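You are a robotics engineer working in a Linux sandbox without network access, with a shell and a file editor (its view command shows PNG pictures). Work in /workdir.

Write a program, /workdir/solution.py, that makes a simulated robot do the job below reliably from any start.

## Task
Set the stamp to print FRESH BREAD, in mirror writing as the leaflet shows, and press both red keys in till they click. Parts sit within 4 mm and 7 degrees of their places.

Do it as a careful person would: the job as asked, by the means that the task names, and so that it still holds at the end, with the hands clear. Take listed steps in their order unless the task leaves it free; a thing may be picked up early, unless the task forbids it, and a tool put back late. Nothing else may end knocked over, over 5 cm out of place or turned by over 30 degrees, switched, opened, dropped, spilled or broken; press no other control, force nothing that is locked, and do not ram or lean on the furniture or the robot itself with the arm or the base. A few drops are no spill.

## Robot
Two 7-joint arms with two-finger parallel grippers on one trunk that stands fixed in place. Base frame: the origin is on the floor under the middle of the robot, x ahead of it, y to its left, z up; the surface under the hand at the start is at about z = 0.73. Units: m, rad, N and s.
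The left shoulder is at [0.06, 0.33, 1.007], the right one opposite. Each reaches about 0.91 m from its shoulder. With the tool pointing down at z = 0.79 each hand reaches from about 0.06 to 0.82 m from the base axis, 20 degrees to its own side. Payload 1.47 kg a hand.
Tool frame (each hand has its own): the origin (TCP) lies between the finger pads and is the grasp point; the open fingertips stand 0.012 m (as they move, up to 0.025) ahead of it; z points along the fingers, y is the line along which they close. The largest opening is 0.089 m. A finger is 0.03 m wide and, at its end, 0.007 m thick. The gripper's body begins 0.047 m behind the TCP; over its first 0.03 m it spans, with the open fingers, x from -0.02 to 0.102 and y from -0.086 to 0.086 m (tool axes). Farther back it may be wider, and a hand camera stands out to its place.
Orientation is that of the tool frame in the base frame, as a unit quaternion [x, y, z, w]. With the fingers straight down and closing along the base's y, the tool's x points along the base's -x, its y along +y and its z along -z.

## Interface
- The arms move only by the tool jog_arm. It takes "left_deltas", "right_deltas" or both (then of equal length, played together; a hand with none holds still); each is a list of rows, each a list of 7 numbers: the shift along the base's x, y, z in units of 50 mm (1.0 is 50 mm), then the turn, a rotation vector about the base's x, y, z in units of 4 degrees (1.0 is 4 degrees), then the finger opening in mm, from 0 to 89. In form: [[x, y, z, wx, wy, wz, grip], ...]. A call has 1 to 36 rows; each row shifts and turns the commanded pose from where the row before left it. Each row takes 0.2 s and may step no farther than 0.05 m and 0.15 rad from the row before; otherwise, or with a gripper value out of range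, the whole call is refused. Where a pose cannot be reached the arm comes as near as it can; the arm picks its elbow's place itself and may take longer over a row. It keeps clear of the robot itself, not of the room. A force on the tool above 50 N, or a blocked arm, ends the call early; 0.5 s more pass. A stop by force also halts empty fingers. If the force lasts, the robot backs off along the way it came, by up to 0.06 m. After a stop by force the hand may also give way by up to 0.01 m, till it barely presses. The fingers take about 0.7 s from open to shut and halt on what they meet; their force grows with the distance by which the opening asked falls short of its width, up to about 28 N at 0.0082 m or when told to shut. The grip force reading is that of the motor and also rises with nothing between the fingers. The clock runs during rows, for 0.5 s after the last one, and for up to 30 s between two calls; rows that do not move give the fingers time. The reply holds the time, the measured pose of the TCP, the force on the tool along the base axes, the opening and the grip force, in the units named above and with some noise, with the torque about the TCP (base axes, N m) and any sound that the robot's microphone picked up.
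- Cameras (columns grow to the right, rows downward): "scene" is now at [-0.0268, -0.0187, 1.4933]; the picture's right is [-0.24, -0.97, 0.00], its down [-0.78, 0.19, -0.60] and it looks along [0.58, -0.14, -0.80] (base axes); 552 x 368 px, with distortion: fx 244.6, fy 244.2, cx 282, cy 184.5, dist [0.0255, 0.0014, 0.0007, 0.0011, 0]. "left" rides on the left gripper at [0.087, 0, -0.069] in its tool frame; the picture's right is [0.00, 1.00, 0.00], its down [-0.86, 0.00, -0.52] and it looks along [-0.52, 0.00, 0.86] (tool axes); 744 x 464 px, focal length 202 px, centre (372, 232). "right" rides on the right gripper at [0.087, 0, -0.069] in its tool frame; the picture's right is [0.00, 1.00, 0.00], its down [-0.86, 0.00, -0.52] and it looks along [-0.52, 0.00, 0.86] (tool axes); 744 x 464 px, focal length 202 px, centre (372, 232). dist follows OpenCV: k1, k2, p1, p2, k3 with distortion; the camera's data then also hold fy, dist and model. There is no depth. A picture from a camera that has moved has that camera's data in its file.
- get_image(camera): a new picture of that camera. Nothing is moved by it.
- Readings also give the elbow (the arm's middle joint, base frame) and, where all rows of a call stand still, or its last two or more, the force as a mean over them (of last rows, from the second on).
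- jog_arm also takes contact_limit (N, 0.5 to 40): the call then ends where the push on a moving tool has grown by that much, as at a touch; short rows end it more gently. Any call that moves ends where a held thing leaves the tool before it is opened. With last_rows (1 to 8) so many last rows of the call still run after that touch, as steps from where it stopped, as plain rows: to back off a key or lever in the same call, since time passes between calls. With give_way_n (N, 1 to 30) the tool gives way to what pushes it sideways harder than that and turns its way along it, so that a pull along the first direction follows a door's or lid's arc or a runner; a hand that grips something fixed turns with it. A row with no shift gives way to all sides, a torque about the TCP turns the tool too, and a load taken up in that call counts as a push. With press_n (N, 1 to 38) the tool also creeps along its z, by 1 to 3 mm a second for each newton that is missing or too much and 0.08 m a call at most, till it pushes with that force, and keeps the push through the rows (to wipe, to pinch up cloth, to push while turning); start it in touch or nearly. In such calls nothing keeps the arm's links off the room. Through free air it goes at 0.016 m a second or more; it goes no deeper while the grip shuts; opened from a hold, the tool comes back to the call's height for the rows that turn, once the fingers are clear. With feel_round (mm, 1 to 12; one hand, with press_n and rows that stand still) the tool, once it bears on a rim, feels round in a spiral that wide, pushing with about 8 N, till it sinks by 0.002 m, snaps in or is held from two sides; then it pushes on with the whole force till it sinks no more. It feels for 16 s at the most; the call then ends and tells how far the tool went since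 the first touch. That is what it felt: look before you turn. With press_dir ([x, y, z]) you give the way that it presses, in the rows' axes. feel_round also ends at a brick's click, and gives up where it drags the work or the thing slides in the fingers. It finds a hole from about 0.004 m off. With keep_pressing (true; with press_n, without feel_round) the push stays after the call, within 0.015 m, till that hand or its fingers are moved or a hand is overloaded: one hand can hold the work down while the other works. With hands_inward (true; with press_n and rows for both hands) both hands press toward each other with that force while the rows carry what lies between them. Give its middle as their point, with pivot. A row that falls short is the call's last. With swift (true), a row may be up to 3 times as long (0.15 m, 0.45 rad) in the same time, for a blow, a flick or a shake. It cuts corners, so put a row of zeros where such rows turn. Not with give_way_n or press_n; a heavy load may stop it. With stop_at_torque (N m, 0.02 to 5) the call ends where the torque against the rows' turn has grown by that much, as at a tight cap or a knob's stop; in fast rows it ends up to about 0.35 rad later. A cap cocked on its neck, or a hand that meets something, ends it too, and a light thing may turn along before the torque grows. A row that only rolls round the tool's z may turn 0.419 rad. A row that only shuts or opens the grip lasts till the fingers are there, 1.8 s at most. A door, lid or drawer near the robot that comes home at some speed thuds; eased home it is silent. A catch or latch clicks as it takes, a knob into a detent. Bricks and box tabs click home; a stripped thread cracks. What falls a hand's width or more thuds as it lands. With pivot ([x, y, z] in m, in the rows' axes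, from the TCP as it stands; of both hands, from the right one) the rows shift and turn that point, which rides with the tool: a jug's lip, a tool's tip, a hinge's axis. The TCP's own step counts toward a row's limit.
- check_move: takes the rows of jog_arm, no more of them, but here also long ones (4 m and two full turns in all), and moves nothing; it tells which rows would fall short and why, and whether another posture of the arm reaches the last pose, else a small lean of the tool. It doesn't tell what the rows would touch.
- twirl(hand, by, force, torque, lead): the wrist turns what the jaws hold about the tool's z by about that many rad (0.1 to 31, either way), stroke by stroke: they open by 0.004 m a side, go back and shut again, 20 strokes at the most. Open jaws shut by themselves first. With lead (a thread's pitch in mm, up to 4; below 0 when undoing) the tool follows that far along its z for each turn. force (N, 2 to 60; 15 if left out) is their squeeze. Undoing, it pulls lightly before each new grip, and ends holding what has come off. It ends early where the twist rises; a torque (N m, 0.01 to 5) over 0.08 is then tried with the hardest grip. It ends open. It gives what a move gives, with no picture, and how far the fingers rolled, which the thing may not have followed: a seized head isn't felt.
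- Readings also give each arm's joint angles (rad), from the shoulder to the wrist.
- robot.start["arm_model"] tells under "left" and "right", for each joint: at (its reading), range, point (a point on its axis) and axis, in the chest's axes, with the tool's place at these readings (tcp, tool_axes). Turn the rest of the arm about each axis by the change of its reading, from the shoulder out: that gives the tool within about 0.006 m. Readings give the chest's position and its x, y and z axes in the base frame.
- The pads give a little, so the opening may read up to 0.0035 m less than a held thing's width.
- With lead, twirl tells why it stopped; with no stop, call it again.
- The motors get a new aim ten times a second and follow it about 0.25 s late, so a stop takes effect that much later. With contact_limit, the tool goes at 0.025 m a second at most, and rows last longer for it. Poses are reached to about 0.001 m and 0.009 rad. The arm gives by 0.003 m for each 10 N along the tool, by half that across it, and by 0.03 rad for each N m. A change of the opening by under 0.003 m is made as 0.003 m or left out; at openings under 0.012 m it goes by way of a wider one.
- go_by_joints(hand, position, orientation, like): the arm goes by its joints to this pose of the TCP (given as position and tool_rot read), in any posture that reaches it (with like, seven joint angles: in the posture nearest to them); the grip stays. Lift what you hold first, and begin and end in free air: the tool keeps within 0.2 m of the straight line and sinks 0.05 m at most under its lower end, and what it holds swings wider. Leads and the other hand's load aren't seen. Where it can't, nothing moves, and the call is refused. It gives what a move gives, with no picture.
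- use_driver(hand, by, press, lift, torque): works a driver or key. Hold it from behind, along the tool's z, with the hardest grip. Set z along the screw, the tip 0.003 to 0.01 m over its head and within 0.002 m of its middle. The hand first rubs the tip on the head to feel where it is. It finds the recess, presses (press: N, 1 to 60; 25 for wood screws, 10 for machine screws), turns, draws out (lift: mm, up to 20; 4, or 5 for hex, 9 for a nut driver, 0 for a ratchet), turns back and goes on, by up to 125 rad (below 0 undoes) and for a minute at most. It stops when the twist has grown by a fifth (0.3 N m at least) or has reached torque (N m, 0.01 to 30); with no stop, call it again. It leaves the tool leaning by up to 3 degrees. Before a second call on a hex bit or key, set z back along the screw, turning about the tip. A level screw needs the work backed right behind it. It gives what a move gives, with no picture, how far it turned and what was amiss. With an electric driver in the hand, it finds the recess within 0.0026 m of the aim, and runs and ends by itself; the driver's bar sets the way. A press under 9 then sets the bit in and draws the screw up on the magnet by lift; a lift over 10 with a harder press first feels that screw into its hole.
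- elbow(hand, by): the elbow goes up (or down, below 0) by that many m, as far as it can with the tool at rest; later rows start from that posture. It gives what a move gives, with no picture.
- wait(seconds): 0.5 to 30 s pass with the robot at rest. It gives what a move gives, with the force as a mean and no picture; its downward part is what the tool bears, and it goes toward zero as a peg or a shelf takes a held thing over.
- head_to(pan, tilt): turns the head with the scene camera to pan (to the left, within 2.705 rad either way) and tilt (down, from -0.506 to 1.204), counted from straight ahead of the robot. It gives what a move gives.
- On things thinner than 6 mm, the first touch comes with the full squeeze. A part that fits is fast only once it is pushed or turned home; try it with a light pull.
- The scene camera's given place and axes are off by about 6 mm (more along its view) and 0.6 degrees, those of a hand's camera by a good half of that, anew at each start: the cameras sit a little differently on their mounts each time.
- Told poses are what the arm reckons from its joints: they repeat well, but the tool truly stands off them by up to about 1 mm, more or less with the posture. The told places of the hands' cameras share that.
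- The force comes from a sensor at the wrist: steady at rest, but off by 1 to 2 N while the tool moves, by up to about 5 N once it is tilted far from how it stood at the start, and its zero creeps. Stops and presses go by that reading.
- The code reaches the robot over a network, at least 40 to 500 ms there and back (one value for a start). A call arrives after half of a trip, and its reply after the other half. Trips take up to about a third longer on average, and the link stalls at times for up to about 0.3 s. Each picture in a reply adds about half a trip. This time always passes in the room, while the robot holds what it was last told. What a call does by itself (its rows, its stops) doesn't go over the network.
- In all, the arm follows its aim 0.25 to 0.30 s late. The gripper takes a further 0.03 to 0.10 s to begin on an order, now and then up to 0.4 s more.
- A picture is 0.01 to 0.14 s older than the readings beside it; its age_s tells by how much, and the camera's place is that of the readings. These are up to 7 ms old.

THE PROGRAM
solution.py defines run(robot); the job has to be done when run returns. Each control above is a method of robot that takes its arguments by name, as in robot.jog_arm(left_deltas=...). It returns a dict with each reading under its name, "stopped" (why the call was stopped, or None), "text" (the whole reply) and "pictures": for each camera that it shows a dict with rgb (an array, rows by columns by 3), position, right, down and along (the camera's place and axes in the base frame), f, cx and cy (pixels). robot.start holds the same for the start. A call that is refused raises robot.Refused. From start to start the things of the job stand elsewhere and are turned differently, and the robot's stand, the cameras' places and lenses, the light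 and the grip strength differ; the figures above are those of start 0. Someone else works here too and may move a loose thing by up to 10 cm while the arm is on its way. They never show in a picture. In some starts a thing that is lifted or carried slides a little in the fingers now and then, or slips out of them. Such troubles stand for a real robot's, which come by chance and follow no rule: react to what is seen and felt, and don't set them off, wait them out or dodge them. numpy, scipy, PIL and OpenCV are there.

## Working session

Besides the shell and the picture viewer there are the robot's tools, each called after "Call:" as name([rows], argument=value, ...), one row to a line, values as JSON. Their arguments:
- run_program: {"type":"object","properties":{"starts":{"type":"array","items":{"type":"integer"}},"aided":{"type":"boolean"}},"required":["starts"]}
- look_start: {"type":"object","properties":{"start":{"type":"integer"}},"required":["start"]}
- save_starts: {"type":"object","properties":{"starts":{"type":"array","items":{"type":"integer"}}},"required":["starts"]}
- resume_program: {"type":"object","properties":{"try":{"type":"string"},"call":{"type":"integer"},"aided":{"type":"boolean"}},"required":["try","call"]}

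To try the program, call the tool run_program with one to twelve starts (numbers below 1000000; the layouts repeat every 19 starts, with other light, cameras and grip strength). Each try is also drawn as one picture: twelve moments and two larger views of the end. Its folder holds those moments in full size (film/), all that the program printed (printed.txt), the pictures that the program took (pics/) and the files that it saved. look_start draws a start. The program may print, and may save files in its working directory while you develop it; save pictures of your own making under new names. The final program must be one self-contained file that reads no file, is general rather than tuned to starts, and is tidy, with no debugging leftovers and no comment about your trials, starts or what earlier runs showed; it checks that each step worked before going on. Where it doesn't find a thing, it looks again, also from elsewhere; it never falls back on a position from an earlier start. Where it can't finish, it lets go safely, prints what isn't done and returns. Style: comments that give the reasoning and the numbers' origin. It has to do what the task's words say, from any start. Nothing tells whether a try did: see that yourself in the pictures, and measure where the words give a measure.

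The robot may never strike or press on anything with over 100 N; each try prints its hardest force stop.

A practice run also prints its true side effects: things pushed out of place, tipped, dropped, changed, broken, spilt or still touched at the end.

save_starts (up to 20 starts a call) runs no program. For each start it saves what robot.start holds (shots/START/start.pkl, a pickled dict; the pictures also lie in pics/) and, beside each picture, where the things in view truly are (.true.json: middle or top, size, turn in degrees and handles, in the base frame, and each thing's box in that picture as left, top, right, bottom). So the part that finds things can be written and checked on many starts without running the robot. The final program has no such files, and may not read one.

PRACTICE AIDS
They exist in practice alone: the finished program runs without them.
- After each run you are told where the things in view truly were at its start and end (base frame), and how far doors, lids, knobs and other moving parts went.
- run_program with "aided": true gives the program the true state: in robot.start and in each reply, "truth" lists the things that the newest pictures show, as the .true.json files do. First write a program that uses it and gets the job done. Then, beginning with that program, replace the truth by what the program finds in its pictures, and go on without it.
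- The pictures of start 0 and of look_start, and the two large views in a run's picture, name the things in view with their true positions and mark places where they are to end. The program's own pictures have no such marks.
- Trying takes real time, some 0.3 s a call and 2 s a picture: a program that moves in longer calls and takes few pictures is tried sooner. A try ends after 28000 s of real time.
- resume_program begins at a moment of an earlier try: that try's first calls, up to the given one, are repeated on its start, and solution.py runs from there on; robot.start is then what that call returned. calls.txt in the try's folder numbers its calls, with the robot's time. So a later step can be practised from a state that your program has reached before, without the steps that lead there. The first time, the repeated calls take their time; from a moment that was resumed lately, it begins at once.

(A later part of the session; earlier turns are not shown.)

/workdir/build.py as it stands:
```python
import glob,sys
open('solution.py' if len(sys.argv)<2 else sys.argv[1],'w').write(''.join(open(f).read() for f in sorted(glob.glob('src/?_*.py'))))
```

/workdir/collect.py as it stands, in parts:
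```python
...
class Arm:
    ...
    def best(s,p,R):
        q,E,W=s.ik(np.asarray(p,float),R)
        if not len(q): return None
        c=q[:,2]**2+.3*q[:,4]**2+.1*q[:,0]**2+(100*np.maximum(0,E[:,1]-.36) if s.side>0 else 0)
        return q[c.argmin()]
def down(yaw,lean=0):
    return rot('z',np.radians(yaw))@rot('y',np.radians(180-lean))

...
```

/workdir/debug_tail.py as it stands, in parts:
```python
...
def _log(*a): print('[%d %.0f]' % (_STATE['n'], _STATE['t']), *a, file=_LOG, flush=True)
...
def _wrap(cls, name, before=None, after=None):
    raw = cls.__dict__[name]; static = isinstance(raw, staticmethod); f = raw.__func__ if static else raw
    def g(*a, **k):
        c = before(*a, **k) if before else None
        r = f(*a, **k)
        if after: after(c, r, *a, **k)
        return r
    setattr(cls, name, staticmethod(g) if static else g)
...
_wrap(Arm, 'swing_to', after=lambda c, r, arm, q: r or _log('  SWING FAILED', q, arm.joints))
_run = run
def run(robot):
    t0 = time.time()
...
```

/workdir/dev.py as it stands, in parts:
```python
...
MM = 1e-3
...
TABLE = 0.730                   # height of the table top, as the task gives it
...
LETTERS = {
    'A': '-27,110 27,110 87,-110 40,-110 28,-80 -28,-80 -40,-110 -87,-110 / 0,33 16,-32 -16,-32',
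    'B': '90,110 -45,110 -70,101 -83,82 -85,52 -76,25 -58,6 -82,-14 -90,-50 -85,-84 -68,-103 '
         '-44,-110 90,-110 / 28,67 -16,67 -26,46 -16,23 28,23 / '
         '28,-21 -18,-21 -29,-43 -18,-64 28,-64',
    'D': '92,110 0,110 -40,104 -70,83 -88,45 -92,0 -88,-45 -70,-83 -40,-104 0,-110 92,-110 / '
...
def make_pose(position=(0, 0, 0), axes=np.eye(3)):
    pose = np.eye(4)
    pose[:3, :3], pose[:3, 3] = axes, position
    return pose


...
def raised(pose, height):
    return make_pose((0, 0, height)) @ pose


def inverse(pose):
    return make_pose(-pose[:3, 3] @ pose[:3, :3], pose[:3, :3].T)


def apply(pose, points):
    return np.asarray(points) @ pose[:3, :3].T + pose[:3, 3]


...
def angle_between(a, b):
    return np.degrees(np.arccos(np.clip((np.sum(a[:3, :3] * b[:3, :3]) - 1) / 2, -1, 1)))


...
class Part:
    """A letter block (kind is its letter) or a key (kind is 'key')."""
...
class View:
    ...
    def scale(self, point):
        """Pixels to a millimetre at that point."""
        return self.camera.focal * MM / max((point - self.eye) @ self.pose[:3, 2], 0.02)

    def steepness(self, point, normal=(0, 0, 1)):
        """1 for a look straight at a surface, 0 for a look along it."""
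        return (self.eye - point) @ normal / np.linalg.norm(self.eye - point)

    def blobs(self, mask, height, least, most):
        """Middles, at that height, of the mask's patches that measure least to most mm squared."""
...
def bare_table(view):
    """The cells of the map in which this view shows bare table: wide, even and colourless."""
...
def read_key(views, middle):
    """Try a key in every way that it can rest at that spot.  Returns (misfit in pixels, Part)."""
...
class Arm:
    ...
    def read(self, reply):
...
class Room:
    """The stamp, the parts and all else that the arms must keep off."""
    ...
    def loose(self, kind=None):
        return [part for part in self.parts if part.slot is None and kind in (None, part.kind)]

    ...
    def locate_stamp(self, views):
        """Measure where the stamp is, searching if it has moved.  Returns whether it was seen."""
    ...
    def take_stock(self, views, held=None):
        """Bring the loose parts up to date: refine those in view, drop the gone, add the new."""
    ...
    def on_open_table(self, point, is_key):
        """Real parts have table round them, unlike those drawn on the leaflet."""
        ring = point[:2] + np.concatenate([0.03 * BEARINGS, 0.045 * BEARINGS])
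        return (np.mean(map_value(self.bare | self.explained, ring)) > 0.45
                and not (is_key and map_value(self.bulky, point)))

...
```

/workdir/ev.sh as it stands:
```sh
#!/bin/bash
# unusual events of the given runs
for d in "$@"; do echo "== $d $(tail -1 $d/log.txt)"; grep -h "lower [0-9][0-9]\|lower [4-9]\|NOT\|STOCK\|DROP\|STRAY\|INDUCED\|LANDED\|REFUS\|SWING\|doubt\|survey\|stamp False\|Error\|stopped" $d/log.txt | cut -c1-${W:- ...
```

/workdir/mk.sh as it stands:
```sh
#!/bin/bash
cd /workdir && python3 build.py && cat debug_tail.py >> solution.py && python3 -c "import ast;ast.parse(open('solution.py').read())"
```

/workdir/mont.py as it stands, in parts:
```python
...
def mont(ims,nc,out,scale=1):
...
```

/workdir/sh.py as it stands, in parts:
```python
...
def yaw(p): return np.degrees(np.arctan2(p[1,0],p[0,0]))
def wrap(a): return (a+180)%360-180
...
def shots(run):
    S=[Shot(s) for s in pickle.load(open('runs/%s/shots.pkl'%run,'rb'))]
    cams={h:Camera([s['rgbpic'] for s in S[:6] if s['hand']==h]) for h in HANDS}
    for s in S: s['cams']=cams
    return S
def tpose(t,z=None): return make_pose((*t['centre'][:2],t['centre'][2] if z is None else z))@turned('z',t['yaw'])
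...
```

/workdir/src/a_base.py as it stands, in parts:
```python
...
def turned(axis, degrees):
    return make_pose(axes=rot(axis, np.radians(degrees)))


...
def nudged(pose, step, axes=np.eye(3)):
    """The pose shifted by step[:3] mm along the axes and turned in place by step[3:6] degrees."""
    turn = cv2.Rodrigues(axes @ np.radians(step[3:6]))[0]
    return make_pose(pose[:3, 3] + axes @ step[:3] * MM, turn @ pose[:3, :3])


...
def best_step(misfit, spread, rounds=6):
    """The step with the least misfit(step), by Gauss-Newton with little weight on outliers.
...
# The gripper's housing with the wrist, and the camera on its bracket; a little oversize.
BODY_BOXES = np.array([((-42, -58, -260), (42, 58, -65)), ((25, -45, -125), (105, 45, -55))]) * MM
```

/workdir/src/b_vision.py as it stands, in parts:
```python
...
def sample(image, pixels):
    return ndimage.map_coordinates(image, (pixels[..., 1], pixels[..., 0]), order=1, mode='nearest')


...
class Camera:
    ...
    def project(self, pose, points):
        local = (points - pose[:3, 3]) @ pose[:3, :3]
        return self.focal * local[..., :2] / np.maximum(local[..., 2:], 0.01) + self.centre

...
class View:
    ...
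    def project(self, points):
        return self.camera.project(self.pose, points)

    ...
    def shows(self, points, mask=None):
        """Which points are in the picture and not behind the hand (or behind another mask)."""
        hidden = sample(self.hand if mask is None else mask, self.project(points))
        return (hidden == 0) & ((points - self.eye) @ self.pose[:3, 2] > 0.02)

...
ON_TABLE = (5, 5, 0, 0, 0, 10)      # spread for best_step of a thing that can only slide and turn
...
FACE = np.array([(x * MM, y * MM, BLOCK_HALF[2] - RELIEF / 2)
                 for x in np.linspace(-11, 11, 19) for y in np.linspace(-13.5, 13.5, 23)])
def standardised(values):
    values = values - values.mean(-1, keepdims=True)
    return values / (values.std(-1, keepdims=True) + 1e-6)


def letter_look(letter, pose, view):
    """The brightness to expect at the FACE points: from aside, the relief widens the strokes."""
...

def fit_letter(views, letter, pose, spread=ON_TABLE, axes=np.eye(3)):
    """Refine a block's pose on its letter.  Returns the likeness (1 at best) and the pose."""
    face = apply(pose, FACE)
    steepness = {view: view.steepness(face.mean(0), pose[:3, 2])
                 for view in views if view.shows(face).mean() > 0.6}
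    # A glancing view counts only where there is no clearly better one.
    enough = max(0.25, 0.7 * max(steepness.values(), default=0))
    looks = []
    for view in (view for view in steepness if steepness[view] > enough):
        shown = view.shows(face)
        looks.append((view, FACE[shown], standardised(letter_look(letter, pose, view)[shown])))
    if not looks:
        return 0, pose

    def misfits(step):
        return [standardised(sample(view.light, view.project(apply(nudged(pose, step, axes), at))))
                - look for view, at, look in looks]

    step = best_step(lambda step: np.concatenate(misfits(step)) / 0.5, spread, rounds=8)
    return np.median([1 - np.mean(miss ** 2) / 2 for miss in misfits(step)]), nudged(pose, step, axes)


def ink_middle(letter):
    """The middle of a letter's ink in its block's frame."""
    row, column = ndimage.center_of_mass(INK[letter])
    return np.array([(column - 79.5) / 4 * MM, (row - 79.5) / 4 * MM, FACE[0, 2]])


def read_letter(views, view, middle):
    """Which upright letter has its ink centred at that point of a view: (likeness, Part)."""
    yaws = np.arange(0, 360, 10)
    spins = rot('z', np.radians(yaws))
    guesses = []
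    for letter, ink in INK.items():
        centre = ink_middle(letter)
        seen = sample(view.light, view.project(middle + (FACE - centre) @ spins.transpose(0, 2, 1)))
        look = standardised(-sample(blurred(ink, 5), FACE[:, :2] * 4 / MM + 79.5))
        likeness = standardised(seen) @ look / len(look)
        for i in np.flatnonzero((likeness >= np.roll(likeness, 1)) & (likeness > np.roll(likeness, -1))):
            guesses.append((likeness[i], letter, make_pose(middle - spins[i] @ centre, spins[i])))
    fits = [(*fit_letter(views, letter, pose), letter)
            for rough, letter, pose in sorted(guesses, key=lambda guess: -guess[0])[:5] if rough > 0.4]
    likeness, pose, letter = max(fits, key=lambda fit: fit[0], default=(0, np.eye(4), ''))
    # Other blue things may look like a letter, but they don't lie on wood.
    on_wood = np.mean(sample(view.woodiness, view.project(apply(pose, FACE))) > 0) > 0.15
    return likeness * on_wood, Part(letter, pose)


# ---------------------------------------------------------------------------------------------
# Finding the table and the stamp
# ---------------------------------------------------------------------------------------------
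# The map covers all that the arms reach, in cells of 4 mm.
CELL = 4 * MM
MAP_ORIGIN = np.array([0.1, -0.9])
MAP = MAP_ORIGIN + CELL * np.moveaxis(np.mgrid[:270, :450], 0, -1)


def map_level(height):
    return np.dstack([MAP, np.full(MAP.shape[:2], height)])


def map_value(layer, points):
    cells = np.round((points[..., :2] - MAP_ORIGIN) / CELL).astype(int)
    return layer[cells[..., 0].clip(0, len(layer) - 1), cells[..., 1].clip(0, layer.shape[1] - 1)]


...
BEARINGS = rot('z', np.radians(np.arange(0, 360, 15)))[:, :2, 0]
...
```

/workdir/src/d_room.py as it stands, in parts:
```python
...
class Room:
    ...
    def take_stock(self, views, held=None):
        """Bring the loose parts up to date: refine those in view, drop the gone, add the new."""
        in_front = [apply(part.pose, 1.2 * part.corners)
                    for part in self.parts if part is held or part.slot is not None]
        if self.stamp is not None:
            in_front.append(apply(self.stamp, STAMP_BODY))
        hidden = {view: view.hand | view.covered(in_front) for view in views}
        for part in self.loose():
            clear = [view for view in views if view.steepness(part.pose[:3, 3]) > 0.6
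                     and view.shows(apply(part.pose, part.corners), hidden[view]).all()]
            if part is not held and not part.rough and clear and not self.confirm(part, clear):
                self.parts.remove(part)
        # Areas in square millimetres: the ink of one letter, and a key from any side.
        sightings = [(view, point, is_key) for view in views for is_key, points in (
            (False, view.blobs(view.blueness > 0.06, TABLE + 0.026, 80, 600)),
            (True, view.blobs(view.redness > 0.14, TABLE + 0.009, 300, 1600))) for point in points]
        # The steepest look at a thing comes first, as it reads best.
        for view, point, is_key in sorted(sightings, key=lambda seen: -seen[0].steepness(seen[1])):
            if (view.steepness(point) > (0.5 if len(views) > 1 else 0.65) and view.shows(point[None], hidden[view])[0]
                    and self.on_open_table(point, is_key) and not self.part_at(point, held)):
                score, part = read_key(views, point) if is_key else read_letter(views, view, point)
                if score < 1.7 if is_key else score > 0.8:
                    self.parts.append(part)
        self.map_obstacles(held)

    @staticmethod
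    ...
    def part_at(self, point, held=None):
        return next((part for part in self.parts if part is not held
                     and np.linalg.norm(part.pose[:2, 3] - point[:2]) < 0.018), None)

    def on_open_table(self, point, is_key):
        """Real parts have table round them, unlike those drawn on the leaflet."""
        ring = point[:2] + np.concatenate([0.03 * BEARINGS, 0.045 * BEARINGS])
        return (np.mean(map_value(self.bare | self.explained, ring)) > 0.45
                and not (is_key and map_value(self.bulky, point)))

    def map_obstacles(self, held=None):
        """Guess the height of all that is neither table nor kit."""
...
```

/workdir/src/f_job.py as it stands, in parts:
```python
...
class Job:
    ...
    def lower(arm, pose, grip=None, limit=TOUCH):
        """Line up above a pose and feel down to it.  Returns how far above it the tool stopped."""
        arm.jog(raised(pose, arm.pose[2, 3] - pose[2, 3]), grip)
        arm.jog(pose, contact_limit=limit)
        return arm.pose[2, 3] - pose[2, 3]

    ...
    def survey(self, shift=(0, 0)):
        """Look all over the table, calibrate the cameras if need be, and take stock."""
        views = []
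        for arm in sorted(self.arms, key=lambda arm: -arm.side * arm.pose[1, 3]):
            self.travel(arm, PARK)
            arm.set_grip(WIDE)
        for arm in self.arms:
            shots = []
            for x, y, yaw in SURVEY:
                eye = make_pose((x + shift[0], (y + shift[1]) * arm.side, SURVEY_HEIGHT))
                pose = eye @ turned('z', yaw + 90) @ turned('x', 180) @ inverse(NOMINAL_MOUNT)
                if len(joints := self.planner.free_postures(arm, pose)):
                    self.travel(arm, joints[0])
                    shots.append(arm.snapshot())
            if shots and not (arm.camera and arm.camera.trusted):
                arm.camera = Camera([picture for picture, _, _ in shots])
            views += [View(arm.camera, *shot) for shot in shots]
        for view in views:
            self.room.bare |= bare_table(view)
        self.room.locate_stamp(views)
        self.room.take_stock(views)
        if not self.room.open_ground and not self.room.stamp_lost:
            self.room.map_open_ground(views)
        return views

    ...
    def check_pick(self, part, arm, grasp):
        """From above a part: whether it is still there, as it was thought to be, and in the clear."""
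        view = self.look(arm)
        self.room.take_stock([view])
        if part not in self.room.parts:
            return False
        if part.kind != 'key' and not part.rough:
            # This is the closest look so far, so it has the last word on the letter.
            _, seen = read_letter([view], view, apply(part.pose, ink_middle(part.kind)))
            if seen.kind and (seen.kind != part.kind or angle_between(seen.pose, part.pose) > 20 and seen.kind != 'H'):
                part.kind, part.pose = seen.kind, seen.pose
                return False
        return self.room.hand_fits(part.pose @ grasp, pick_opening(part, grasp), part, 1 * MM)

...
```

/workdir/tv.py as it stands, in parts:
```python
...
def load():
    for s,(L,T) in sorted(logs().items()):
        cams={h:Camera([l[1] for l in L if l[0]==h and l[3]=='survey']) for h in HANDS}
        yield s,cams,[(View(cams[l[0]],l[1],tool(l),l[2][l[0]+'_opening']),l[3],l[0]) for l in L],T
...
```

```bash
cd /workdir; python3 - <<'E'
from sh import *
st=pickle.load(open('runs/019_start5/state.pkl','rb'))
for p in st['parts']:
    if p['slot'] is None: print(p['kind'],p['pose'][:3,3]*1e3,p['pose'][2,:3],'%.0f'%yaw(p['pose']),p['doubtful'],p['rough'])
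SS=shots('019_start5'); V=[s['view'] for s in SS[:6]]; r=Room()
for v in V: r.bare|=bare_table(v)
r.locate_stamp(V); r.take_stock(V)
print([(p.pose[:3,3]*1e3,p.doubtful) for p in r.loose('key')])
for i,v in enumerate(V):
    for p in v.blobs(v.redness>0.14,TABLE+.009,300,1600):
        if r.on_open_table(p,True) and v.steepness(p)>.5:
            sc,k=read_key(V,p); print(i,p*1e3,'%.2f %.2f'%(v.steepness(p),sc),k.pose[:3,3]*1e3,k.doubtful, ['%.2f'%read_key([w],p)[0] for w in V])
E
grep -n "key\|doubt" runs/019_start5/log.txt | cut -c1-200; sed -n '/^\[156/,/^\[215/p' runs/019_start37/log.txt | cut -c1-170
```

```text
key [ 741.2 -128.4  738. ] [1. 0. 0.] 62 False False
N [ 607.  -202.6  743.2] [0. 0. 1.] -1 False False
P [602.6 286.1 743.2] [0. 0. 1.] -83 False False
P [ 955.1 -208.7  743.2] [0. 0. 1.] 6 False False
key [ 741.2 -128.4  738. ] [1. 0. 0.] 107 False True
[(array([ 759.8, -182.1,  738. ]), np.True_), (array([ 741.9, -130.1,  738. ]), False)]
0 [ 756.8 -180.1  739. ] 0.52 1.28 [ 759.8 -182.1  738. ] True ['0.32', '1.26', 'inf', '0.37', '0.27', 'inf']
0 [ 740.1 -132.4  739. ] 0.57 1.15 [ 741.9 -130.1  738. ] False ['0.25', '1.19', 'inf', '0.43', '0.33', 'inf']
3 [ 760.3 -180.7  739. ] 0.97 1.27 [ 759.8 -182.1  738. ] True ['0.31', '1.30', 'inf', '0.33', '0.29', 'inf']
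3 [ 741.5 -129.2  739. ] 0.93 1.15 [ 741.9 -130.1  738. ] False ['0.27', '1.33', 'inf', '0.44', '0.31', 'inf']
4 [ 760.3 -180.9  739. ] 0.72 1.27 [ 759.6 -182.   738. ] True ['0.28', '1.28', 'inf', '0.40', '0.29', 'inf']
4 [ 742.1 -129.3  739. ] 0.74 1.15 [ 741.9 -130.1  738. ] False ['0.25', '1.32', 'inf', '0.44', '0.32', 'inf']
5:[77 145]   STOCK gone [] new ['H(759 6 743|-114 l-0)', 'P(956 -208 743|3 l-0)', 'key(745 -132 738|58 l-90)']
52:[188 361] doubt False 2
53:[191 367] pick key right (761 -182 738|-72 l-90) (758 -183 760|-162 l10)
59:[208 402] pick key right (499 -239 738|0 l-90) (515 -239 762|1 l30)
64:[227 437] pick key right (500 -239 742|120 l-0) (495 -232 769|-60 l0)
[156 256] doubt False 1
[162 265] pick key right (568 -161 738|154 l-90) (582 -168 762|-26 l30)
[164 272]   lower 0.4 [ 0.2 -0.3] F [ 0.  -0.1  0.3]
[166 274]   NOT PICKED 38.8
[169 278]   STOCK gone ['key(568 -161 738|154 l-90)'] new []
[186 307]   stamp True [0.4 0.7 0.1]
[186 307]   STOCK gone [] new ['key(483 -205 738|163 l-90)']
[186 307]   STRAY 5 31 {'centre': [0.483, -0.205, 0.738], 'yaw': 163.0, 'tilt': 90, 'foot_top_z': [0.73, 0.746]}
[192 319] doubt False 1
[195 323] pick key right (484 -204 738|162 l-90) (503 -210 758|162 l-60)
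[197 330]    jog_arm touch []
[197 330]   lower 4.3 [0.1 0.6] F [-0.4  0.3  1.9]
[197 330]   NOT PICKED 38.8
[201 333] pick key right (484 -204 738|162 l-90) (507 -212 758|162 l-60)
[203 340]    jog_arm touch []
[203 340]   lower 6.5 [ 1.  -0.3] F [0.  0.  1.2]
[203 340]   NOT PICKED 38.8
[211 352] pick key left (522 103 738|95 l-90) (522 103 758|5 l0)
[213 358]   lower 0.3 [-0.1  0.5] F [-0.3  0.4 -0.3]
[215 361]   picked 24.0
```

```bash
cd /workdir; python3 - <<'E'
from sh import *
SS=shots('019_start37'); ims=[]
for s in SS:
    if 192<s['n']<=206:
        low=raised(s['pose'],.758+.005-s['pose'][2,3])
        print(s['n'],s['hand'],s['pose'][:3,3]*1e3,s['pose'][:3,:3].round(2).tolist())
        for t in s['truth']:
            p=apply(inverse(low),np.array(t['centre'])+(0,0,.0135))*1e3
            if np.linalg.norm(p)<300: print('    ',t['name'],t['centre'],t['yaw'],'top in tool',p)
        ims.append(s['rgbpic']['rgb'])
mont(ims[:2],2,'v/a.png')
E
grep -n "" runs/019_start37/calls.txt | sed -n 193,206p | cut -c1-150
```

```text
195 right [ 502.6 -210.1  855.2] [[-0.48, 0.27, -0.84], [0.13, 0.96, 0.23], [0.87, -0.0, -0.5]]
     word stamp [0.553, -0.028, 0.749] -8.0 top in tool [ -0.5 188.9   0. ]
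     letter h block [0.5, 0.006, 0.77] 172.0 top in tool [ 47.7 207.7  41.6]
     letter s block [0.524, 0.003, 0.77] -8.0 top in tool [ 35.7 211.1  20.9]
     letter e block [0.555, -0.335, 0.744] -150.0 top in tool [ -46.5 -106.5  -69.8]
     letter r block [0.572, -0.004, 0.77] -8.0 top in tool [ 11.7 217.1 -20.8]
     letter f block [0.596, -0.007, 0.77] -8.0 top in tool [ -0.2 220.6 -41.5]
     letter d block [0.727, -0.382, 0.744] -108.0 top in tool [-135.5 -106.2 -224.3]
     letter a block [0.416, -0.269, 0.744] 46.0 top in tool [ 29.1 -79.8  61.6]
     letter e block [0.548, -0.001, 0.77] -8.0 top in tool [ 23.6 213.6  -0.1]
     letter b block [0.703, -0.271, 0.744] -163.0 top in tool [-109.3   -5.5 -178.7]
     red lock key [0.483, -0.205, 0.738] 163.0 top in tool [ 0.1 -0.3 23.3]
     letter n block [0.605, -0.252, 0.744] -1.0 top in tool [-59.6 -13.2 -92.4]
200 right [ 502.2 -209.3  854.3] [[-0.48, 0.3, -0.82], [0.15, 0.95, 0.26], [0.86, 0.0, -0.5]]
     word stamp [0.553, -0.028, 0.749] -8.0 top in tool [  2.4 188.2   5.9]
     letter h block [0.5, 0.006, 0.77] 172.0 top in tool [ 51.1 204.6  47.9]
     letter s block [0.524, 0.003, 0.77] -8.0 top in tool [ 39.2 209.   27.3]
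     letter e block [0.555, -0.335, 0.744] -150.0 top in tool [ -49.  -103.9  -73.7]
     letter r block [0.572, -0.004, 0.77] -8.0 top in tool [ 15.1 216.8 -14. ]
     letter f block [0.596, -0.007, 0.77] -8.0 top in tool [  3.1 221.2 -34.6]
     letter d block [0.727, -0.382, 0.744] -108.0 top in tool [-138.5  -96.8 -227.7]
     letter a block [0.416, -0.269, 0.744] 46.0 top in tool [ 27.6 -82.9  58.2]
     letter e block [0.548, -0.001, 0.77] -8.0 top in tool [ 27.  212.4   6.5]
     letter b block [0.703, -0.271, 0.744] -163.0 top in tool [-110.3    1.8 -178.8]
     red lock key [0.483, -0.205, 0.738] 163.0 top in tool [-0.1 -1.7 22.7]
     letter n block [0.607, -0.252, 0.744] -1.0 top in tool [-61.4  -9.1 -94.8]
201 right [ 502.2 -209.3  854.3] [[-0.48, 0.3, -0.82], [0.15, 0.95, 0.26], [0.86, 0.0, -0.5]]
     word stamp [0.553, -0.028, 0.749] -8.0 top in tool [  2.4 188.2   5.9]
     letter h block [0.5, 0.006, 0.77] 172.0 top in tool [ 51.1 204.6  47.9]
     letter s block [0.524, 0.003, 0.77] -8.0 top in tool [ 39.2 209.   27.3]
     letter e block [0.555, -0.335, 0.744] -150.0 top in tool [ -49.  -103.9  -73.7]
     letter r block [0.572, -0.004, 0.77] -8.0 top in tool [ 15.1 216.8 -14. ]
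     letter f block [0.596, -0.007, 0.77] -8.0 top in tool [  3.1 221.2 -34.6]
     letter d block [0.727, -0.382, 0.744] -108.0 top in tool [-138.5  -96.8 -227.7]
     letter a block [0.416, -0.269, 0.744] 46.0 top in tool [ 27.6 -82.9  58.2]
     letter e block [0.548, -0.001, 0.77] -8.0 top in tool [ 27.  212.4   6.5]
     letter b block [0.703, -0.271, 0.744] -163.0 top in tool [-110.3    1.8 -178.8]
     red lock key [0.483, -0.205, 0.738] 163.0 top in tool [-0.1 -1.7 22.7]
     letter n block [0.607, -0.252, 0.744] -1.0 top in tool [-61.4  -9.1 -94.8]
206 right [ 506.9 -211.9  855.1] [[-0.47, 0.31, -0.82], [0.15, 0.95, 0.27], [0.87, 0.0, -0.5]]
     word stamp [0.553, -0.028, 0.749] -8.0 top in tool [  6.3 189.1  12.3]
     letter h block [0.5, 0.006, 0.77] 172.0 top in tool [ 54.7 204.8  54.9]
     letter s block [0.524, 0.003, 0.77] -8.0 top in tool [ 43.  209.5  34.3]
     letter e block [0.555, -0.335, 0.744] -150.0 top in tool [ -46.4 -101.8  -70.5]
     letter r block [0.572, -0.004, 0.77] -8.0 top in tool [ 19.3 217.8  -7.2]
     letter f block [0.596, -0.007, 0.77] -8.0 top in tool [  7.5 222.5 -27.8]
     letter d block [0.727, -0.382, 0.744] -108.0 top in tool [-134.7  -92.6 -225.2]
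     letter a block [0.416, -0.269, 0.744] 46.0 top in tool [ 29.2 -82.7  62.1]
     letter e block [0.548, -0.001, 0.77] -8.0 top in tool [ 31.1 213.2  13.4]
     letter b block [0.703, -0.271, 0.744] -163.0 top in tool [-106.2    5.3 -175.1]
     red lock key [0.483, -0.205, 0.738] 163.0 top in tool [ 2.3 -0.9 27.3]
     letter n block [0.607, -0.252, 0.744] -1.0 top in tool [-58.1  -6.7 -90.8]
193:193 321.9 s go_by_joints
194:194 323.1 s wait
195:195 323.3 s get_image
196:196 324.9 s jog_arm
197:197 329.7 s jog_arm
198:198 331.2 s jog_arm
199:199 332.8 s jog_arm
200:200 332.9 s get_image
201:201 333.4 s get_image
202:202 335.0 s jog_arm
203:203 339.6 s jog_arm
204:204 341.1 s jog_arm
205:205 342.6 s jog_arm
206:206 342.8 s get_image
```

View /workdir/v/a.png

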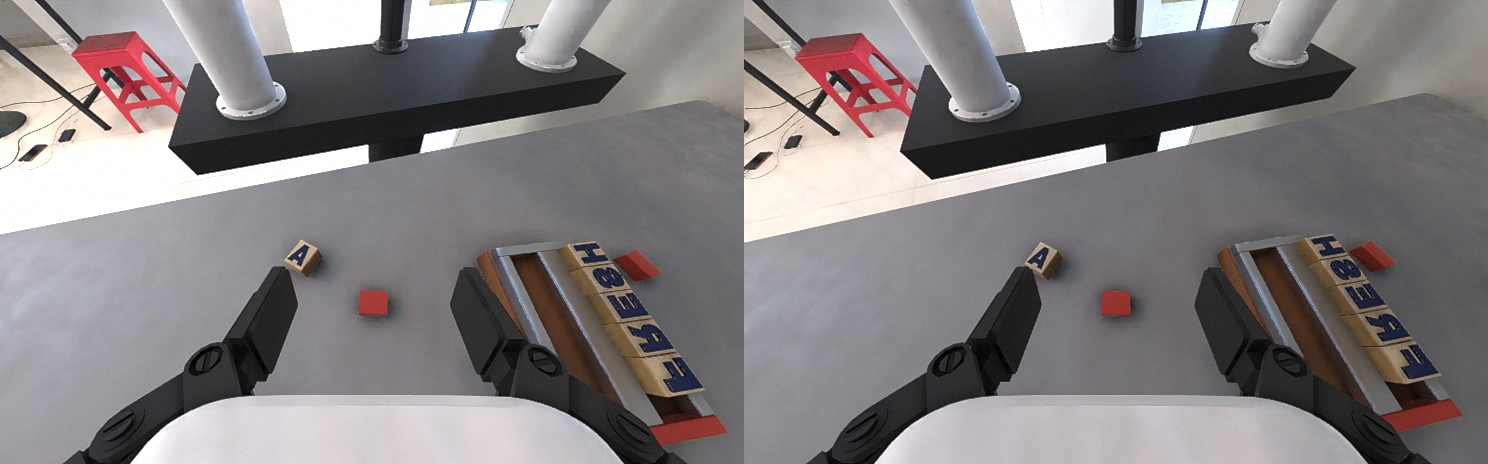

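```bash
cd /workdir; cat > sub.py <<'E'
def sub(f,a,b):
    f='src/'+f if not f.endswith('tail.py') else f
    s=open(f).read(); assert s.count(a)==1,(f,a,s.count(a)); open(f,'w').write(s.replace(a,b))
E
python3 - <<'E'
from sub import sub
sub('a_base.py','((-42, -58, -260), (42, 58, -65))','((-62, -58, -260), (42, 58, -75))')
s=open('src/b_vision.py').read()
a=s.index('def fit_letter'); b=s.index('def ink_middle')
s=s[:a]+'''def fit_letter(views, letter, pose):
    """Refine an upright block's pose on its letter.  Returns the likeness (1 at best) and the pose.

    The views disagree by a millimetre or two, so only the steepest one is used.
    """
    face = apply(pose, FACE)
    views = [view for view in views if view.shows(face).mean() > 0.6]
    if not views:
        return 0, pose
    view = max(views, key=lambda view: view.steepness(face.mean(0)) * view.shows(face).mean())
    shown = view.shows(face)
    look = standardised(letter_look(letter, pose, view)[shown])

    def misfit(step):
        return standardised(sample(view.light, view.project(apply(nudged(pose, step), FACE[shown])))) - look

    step = best_step(lambda step: misfit(step) / 0.5, ON_TABLE, rounds=8)
    return 1 - np.mean(misfit(step) ** 2) / 2, nudged(pose, step)


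'''+s[b:]
open('src/b_vision.py','w').write(s)
sub('b_vision.py','def read_letter(views, view, middle):','def read_letter(view, middle):')
sub('b_vision.py','fits = [(*fit_letter(views, letter, pose), letter)','fits = [(*fit_letter([view], letter, pose), letter)')
sub('f_job.py','read_letter([view], view, apply','read_letter(view, apply')
sub('d_room.py','''        # The steepest look at a thing comes first, as it reads best.
        for view, point, is_key in sorted(sightings, key=lambda seen: -seen[0].steepness(seen[1])):
            if (view.steepness(point) > (0.5 if len(views) > 1 else 0.65) and view.shows(point[None], hidden[view])[0]
                    and self.on_open_table(point, is_key) and not self.part_at(point, held)):
                score, part = read_key(views, point) if is_key else read_letter(views, view, point)
                if score < 1.7 if is_key else score > 0.8:
                    self.parts.append(part)
''','''        # The steepest look at a thing comes first, as it reads best.
        for view, point, is_key in sorted(sightings, key=lambda seen: -seen[0].steepness(seen[1])):
            if (view.steepness(point) > (0.5 if len(views) > 1 else 0.65)
                    and view.shows(point[None], hidden[view])[0]
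                    and self.on_open_table(view, point, is_key) and not self.part_at(point, held)):
                score, part = read_key(views, point) if is_key else read_letter(view, point)
                if (score < 1.7 if is_key else score > 0.85) and not self.part_at(part.pose[:3, 3], held):
                    self.parts.append(part)
''')
sub('d_room.py','''    def on_open_table(self, point, is_key):
        """Real parts have table round them, unlike those drawn on the leaflet."""
        ring = point[:2] + np.concatenate([0.03 * BEARINGS, 0.045 * BEARINGS])
        return (np.mean(map_value(self.bare | self.explained, ring)) > 0.45
                and not (is_key and map_value(self.bulky, point)))
''','''    def on_open_table(self, view, point, is_key):
        """Unlike those drawn on the leaflet, real parts have table round them and nothing big in front."""
        ring = point[:2] + np.concatenate([0.03 * BEARINGS, 0.045 * BEARINGS])
        # A block at the leaflet's foot may merge with it in the map; its letter vouches for it.
        sight = np.linspace(point, view.eye, 20)[0 if is_key else 2:]
        return (np.mean(map_value(self.bare | self.explained, ring)) > 0.45 and not np.any(
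            map_value(self.bulky, sight) & (sight[:, 2] < map_value(self.heights, sight))))
''')
sub('f_job.py','''        self.room.locate_stamp(views)
        self.room.take_stock(views)
        if not self''','''        self.room.locate_stamp(views)
        self.room.map_obstacles()
        self.room.take_stock(views)
        if not self''')
E
cat > t26.py <<'E'
"""first surveys offline: inventory against the truth"""
from sh import *
for d in sorted(sum([glob.glob('runs/'+a+'*') for a in sys.argv[1:]],[])):
    run=d[5:]; SS=shots(run); V=[s['view'] for s in SS[:6]]; r=Room()
    for v in V: r.bare|=bare_table(v)
    r.locate_stamp(V); r.map_obstacles(); r.take_stock(V)
    T=list({tuple(np.round(t['centre'],2)):t for s in SS[:6] for t in s['truth'] if 'letter' in t['name'] or 'lock key' in t['name']}.values())
    out=[];E=[]
    for p in r.parts:
        t=min(T,key=lambda t:np.linalg.norm(t['centre']-p.pose[:3,3])); e=np.linalg.norm(t['centre']-p.pose[:3,3])*1e3
        k='key' if 'key' in t['name'] else t['name'][7].upper(); dy=abs(wrap(yaw(p.pose@(turned('y',-90) if k=='key' and p.pose[2,0]<0 else np.eye(4)))-t['yaw']))
        E.append(e)
        if e>5 or k!=p.kind or (dy>8 and k not in ('H','N','key')): out.append((p.kind,k,round(e),round(dy),p.pose[:2,3]*1e3))
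    print(run,''.join(sorted(p.kind[0] for p in r.parts)),'max %.1f'%max(E),out)
E
python3 t26.py 016 017 018 019
```

```text
016_start10 ABDEEFHNPRRSkk max 2.1 []
016_start11 ABDEEFHNPRRSkk max 5.0 [('R', 'R', 5, 0, array([463.7, 139. ]))]
016_start12 ABDEEFHNPRRSkk max 1.8 []
016_start13 ABDEEFHNPRRSkk max 1.7 []
016_start14 ABDEEFHNPRRSkk max 2.3 []
016_start15 ABDEEFHNPRRSkk max 2.0 []
016_start16 ABDEFHNPRRSkk max 2.3 []
016_start17 ABDEEFHNPRRSkk max 2.0 []
016_start18 ABDEEFHNPRRSkk max 2.0 []
017_start10 ABDEEFHNPRRSkk max 1.5 []
017_start13 ABDEEFHNPRRSkk max 2.1 []
017_start14 ABDEEFHNPRRSkk max 2.1 []
017_start15 ABDEEFHNPRRSkk max 1.4 []
018_start20 ABDEEFHNPRRSkk max 2.1 []
018_start22 ABDEEFHNPRRSkk max 2.6 []
018_start24 ABDEEFHNPRRSkkk max 284.7 [('key', 'B', 285, 160, array([ 718.8, -627.5]))]
018_start37 ABDEEFHNPRRSkk max 3.6 []
019_start1 ABDEEFHNPRRSkk max 1.8 []
019_start24 ABDEEFHNPRRSkk max 1.7 []
019_start37 ABDEEFHNPRRSkk max 3.3 []
019_start5 ABDEEFHNPRRSkk max 3.3 []
```

```bash
cd /workdir; cat > t27.py <<'E'
from sh import *
import os
np.set_printoptions(precision=2)
def stat(v,pose):
    out=[]
    for xs,y in ((np.linspace(-1.5,1.5,7),2.7),(np.r_[np.linspace(-7.5,-5.2,4),np.linspace(5.2,7.5,4)],11)):
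        for sg in (1,-1):
            ys=sg*(y+np.linspace(-2.2,2.2,45))
            P=np.array([[(x*MM,yy*MM,FACE[0,2]) for yy in ys] for x in xs])
            prof=sample(v.light,v.project(apply(pose,P))).mean(0)
            g=np.gradient(prof).clip(0)**2
            out.append((g@ys)/g.sum())
    return out
R=[]
for d in sorted(glob.glob('runs/01[4-9]*')):
    if not os.path.exists(d+'/shots.pkl'): continue
    SS=shots(d[5:])
    for s in SS[:26]:
        t=next((t for t in s['truth'] or [] if 'letter h' in t['name']),None)
        if not t or t.get('tilt',0)>3: continue
        p=tpose(t)
        if np.linalg.norm(p[:3,3]-s['pic']['position'])>.24: continue
        v=s['view']
        if not v.shows(apply(p,FACE)).all() and not s['held']: continue
        for _ in range(2): sc,p=fit_letter([v],'H',p)
        if sc<.85: continue
        e=stat(v,p); eye=apply(inverse(p),v.eye)
        R.append((d[5:],s['n'],v.scale(p[:3,3]),*eye/np.linalg.norm(eye),*e,(e[0]+e[1]-e[2]-e[3])/2))
pickle.dump(R,open('h.pkl','wb'))
A=np.array([r[2:] for r in R]); print(len(A))
for lo,hi in ((0,1.1),(1.1,1.5),(1.5,9)):
    B=A[(A[:,0]>lo)&(A[:,0]<=hi)]; print(lo,len(B),B.mean(0),B.std(0))
    for nm,m in (('y>.2',B[:,2]>.2),('y<-.2',B[:,2]<-.2),('mid',abs(B[:,2])<=.2)):
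        if m.sum(): print('   ',nm,m.sum(),'%.2f %.2f'%(B[m,-1].mean(),B[m,-1].std()),np.mean(B[m,-1]>0))
E
python3 t27.py
```

```text
238
0 60 [  1.     0.05   0.02   0.9    3.04  -2.61  11.31 -11.23   0.17] [0.05 0.36 0.21 0.09 0.2  0.23 0.21 0.21 0.11]
    y>.2 6 -0.06 0.14 0.3333333333333333
    y<-.2 4 0.28 0.10 1.0
    mid 50 0.19 0.07 1.0
1.1 112 [  1.3   -0.03  -0.02   0.93   3.09  -2.7   11.43 -11.41   0.18] [0.11 0.31 0.15 0.08 0.16 0.19 0.18 0.2  0.08]
    y>.2 4 0.03 0.07 0.75
    y<-.2 8 0.29 0.11 1.0
    mid 100 0.18 0.06 0.99
1.5 66 [  1.64   0.02  -0.03   0.89   3.14  -2.79  11.57 -11.54   0.16] [0.09 0.41 0.14 0.12 0.28 0.29 0.27 0.31 0.05]
    y<-.2 4 0.17 0.02 1.0
    mid 62 0.16 0.05 1.0
```

```bash
cd /workdir; python3 - <<'E'
from sub import sub
sub('b_vision.py','''    return likeness * on_wood, Part(letter, pose)
''','''    return likeness * on_wood, Part(letter, pose)


def crossbar_offset(view, pose):
    """How far an H's crossbar is from the middle of its stems: +0.2 mm, or -0.2 mm upside down.

    The view must be along the crossbar, so that the relief shifts all edges alike.
    """
    def edge(xs, near):
        ys = near + np.sign(near) * np.linspace(-2.2, 2.2, 45)
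        points = [[(x * MM, y * MM, FACE[0, 2]) for y in ys] for x in xs]
        rise = np.gradient(sample(view.light, view.project(apply(pose, points))).mean(0))
        return np.average(ys, weights=rise.clip(0) ** 2 + 1e-9) * MM

    bar, stems = (-1.5, -0.5, 0.5, 1.5), (-7.5, -6.5, -5.5, 5.5, 6.5, 7.5)
    return (edge(bar, 2.7) + edge(bar, -2.7) - edge(stems, 11) - edge(stems, -11)) / 2
''')
sub('f_job.py','''            _, seen = read_letter(view, apply(part.pose, ink_middle(part.kind)))
            if seen.kind and (seen.kind != part.kind or angle_between(seen.pose, part.pose) > 20 and seen.kind != 'H'):
''','''            likeness, seen = read_letter(view, apply(part.pose, ink_middle(part.kind)))
            if seen.kind == part.kind == 'H':
                inverted = abs(grasp[1, 1]) > 0.9 and crossbar_offset(view, part.pose) < -0.03 * MM
                seen.pose = part.pose @ turned('z', 180 * inverted)
            if likeness > 0.8 and (seen.kind != part.kind or angle_between(seen.pose, part.pose) > 20):
''')
E
cat > t28.py <<'E'
from sh import *
import os
M={};H=[]
for d in sorted(glob.glob('runs/01[469]*')):
    SS=shots(d[5:]); L=open(d+'/log.txt').read()
    for n,k in re.findall(r'\[(\d+) \d+\] pick ([A-Z]) ',L):
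        s=next((s for s in SS if s['n']==int(n)),None)
        if s is None: continue
        t=min([t for t in s['truth'] if 'letter '+k.lower() in t['name']],key=lambda t:np.linalg.norm(t['centre']-s['pose'][:3,3]),default=None)
        if t is None or t.get('tilt',0)>3: continue
        v=s['view']; p=tpose(t); sc,p=fit_letter([v],k,p)
        if k=='H' and abs(p[:3,1]@s['pose'][:3,1])>.9: H.append((crossbar_offset(v,p)*1e3,crossbar_offset(v,p@turned('z',180))*1e3))
        riv=max((fit_letter([v],j,p@turned('z',a))[0],j,a) for j in LETTERS for a in (0,180) if (j,a)!=(k,0) and not j==k=='H')
        M.setdefault(k,[]).append((sc,sc-riv[0],riv[1:]))
for k,a in M.items(): print(k,len(a),'like min %.2f'%min(x[0] for x in a),'margin min %.3f med %.3f'%(min(x[1] for x in a),np.median([x[1] for x in a])),min(a,key=lambda x:x[1])[2])
print(np.round(np.sort(np.array(H)[:,0]),2).tolist())
E
python3 t28.py
```

```text
H 19 like min 0.00 margin min 0.000 med 0.071 ('S', 180)
F 15 like min 0.00 margin min 0.000 med 0.069 ('S', 180)
E 29 like min 0.00 margin min 0.000 med 0.121 ('S', 180)
R 27 like min 0.00 margin min 0.000 med 0.094 ('S', 180)
D 7 like min 0.89 margin min 0.085 med 0.104 ('B', 0)
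B 12 like min 0.00 margin min 0.000 med 0.028 ('S', 180)
S 17 like min 0.00 margin min 0.000 med 0.011 ('S', 180)
A 12 like min 0.00 margin min -0.011 med 0.251 ('P', 180)
[0.11, 0.16, 0.21, 0.22, 0.27, 0.27, 0.28, 0.35, 0.36, 1.52]
```

```bash
cd /workdir; cat > t28.py <<'E'
from sh import *
import os
M={};H=[]
for d in sorted(glob.glob('runs/01[4689]*')):
    SS=shots(d[5:])
    for s in SS[6:]:
      if s['held']: continue
      for t in s['truth']:
        if 'letter' not in t['name'] or t.get('tilt',0)>3 or t['centre'][2]>.75 or np.linalg.norm(t['centre'][:2]-s['pose'][:2,3])>.02 or s['pose'][2,3]>.86: continue
        k=t['name'][7].upper()
        if k not in 'HSB': continue
        v=s['view']; p=tpose(t); sc,p=fit_letter([v],k,p); sc,p=fit_letter([v],k,p)
        if sc<.75: print('low',d,s['n'],k,sc); continue
        if k=='H' and abs(p[:3,1]@s['pose'][:3,1])>.9: H.append((crossbar_offset(v,p)*1e3,crossbar_offset(v,p@turned('z',180))*1e3))
        if k=='H': continue
        q=p@turned('z',180)
        for _ in range(2): r,q=fit_letter([v],k,q)
        _,seen=read_letter(v,apply(p,ink_middle(k)))
        M.setdefault(k,[]).append((sc,sc-r,seen.kind==k and angle_between(seen.pose,p)<20))
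for k,a in M.items(): a=np.array(a,float); print(k,len(a),'like min %.2f'%a[:,0].min(),'right',a[:,2].sum(),np.round(np.sort(a[:,1])*1e3).astype(int).tolist())
print(np.round(np.sort(np.array(H)[:,0]),2).tolist())
E
python3 t28.py
```

```text
S 30 like min 0.94 right 30.0 [4, 4, 7, 8, 8, 8, 8, 11, 11, 11, 11, 11, 12, 12, 12, 13, 13, 13, 13, 13, 13, 14, 14, 15, 15, 16, 16, 17, 17, 19]
B 22 like min 0.95 right 22.0 [23, 23, 24, 26, 34, 36, 41, 41, 41, 42, 42, 42, 47, 47, 47, 49, 49, 49, 53, 53, 61, 63]
[0.06, 0.08, 0.09, 0.1, 0.1, 0.11, 0.14, 0.15, 0.15, 0.16, 0.16, 0.17, 0.17, 0.18, 0.18, 0.18, 0.18, 0.19, 0.19, 0.19, 0.19, 0.2, 0.21, 0.21, 0.22, 0.25, 0.25, 0.26, 0.26, 0.27, 0.27, 0.27, 0.28, 0.28, 0.31]
```

```bash
cd /workdir; python3 - <<'E'
from sub import sub
sub('debug_tail.py','''_run = run
''','''def _verdict(c, r, j):
    T = _STATE['truth'] or []; st = next((t for t in T if 'stamp' in t['name']), None)
    if not st: return
    S = make_pose((*st['centre'][:2], TABLE)) @ turned('z', st['yaw']); out = []
    for w, k, slot in j.steps:
        C = [t for t in T if ('lock key' if k == 'key' else 'letter %s ' % k.lower()) in t['name']]
        t = min(C, key=lambda t: np.linalg.norm(t['centre'] - (S @ slot)[:3, 3]), default=None)
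        if t is None: out.append(k + ' unseen'); continue
        e = np.linalg.norm(t['centre'] - (S @ slot)[:3, 3]) * 1e3; m = 180 if k == 'key' else 360
        a = abs((t['yaw'] - st['yaw'] + m / 2) % m - m / 2)
        if e > 2.5 or a > 3 or t.get('tilt', 0) > 3: out.append('%s %.1f %.0f %s' % (k, e, a, t.get('tilt')))
    _log('VERDICT', out or 'good', 'clicks', sum(a.clicks for a in j.arms))
_wrap(Job, 'inspect', after=_verdict)
_run = run
''')
E
sed -i 's/\\|stopped"/\\|stopped\\|VERDICT"/' ev.sh; ./mk.sh
```

```text
(no output)
```

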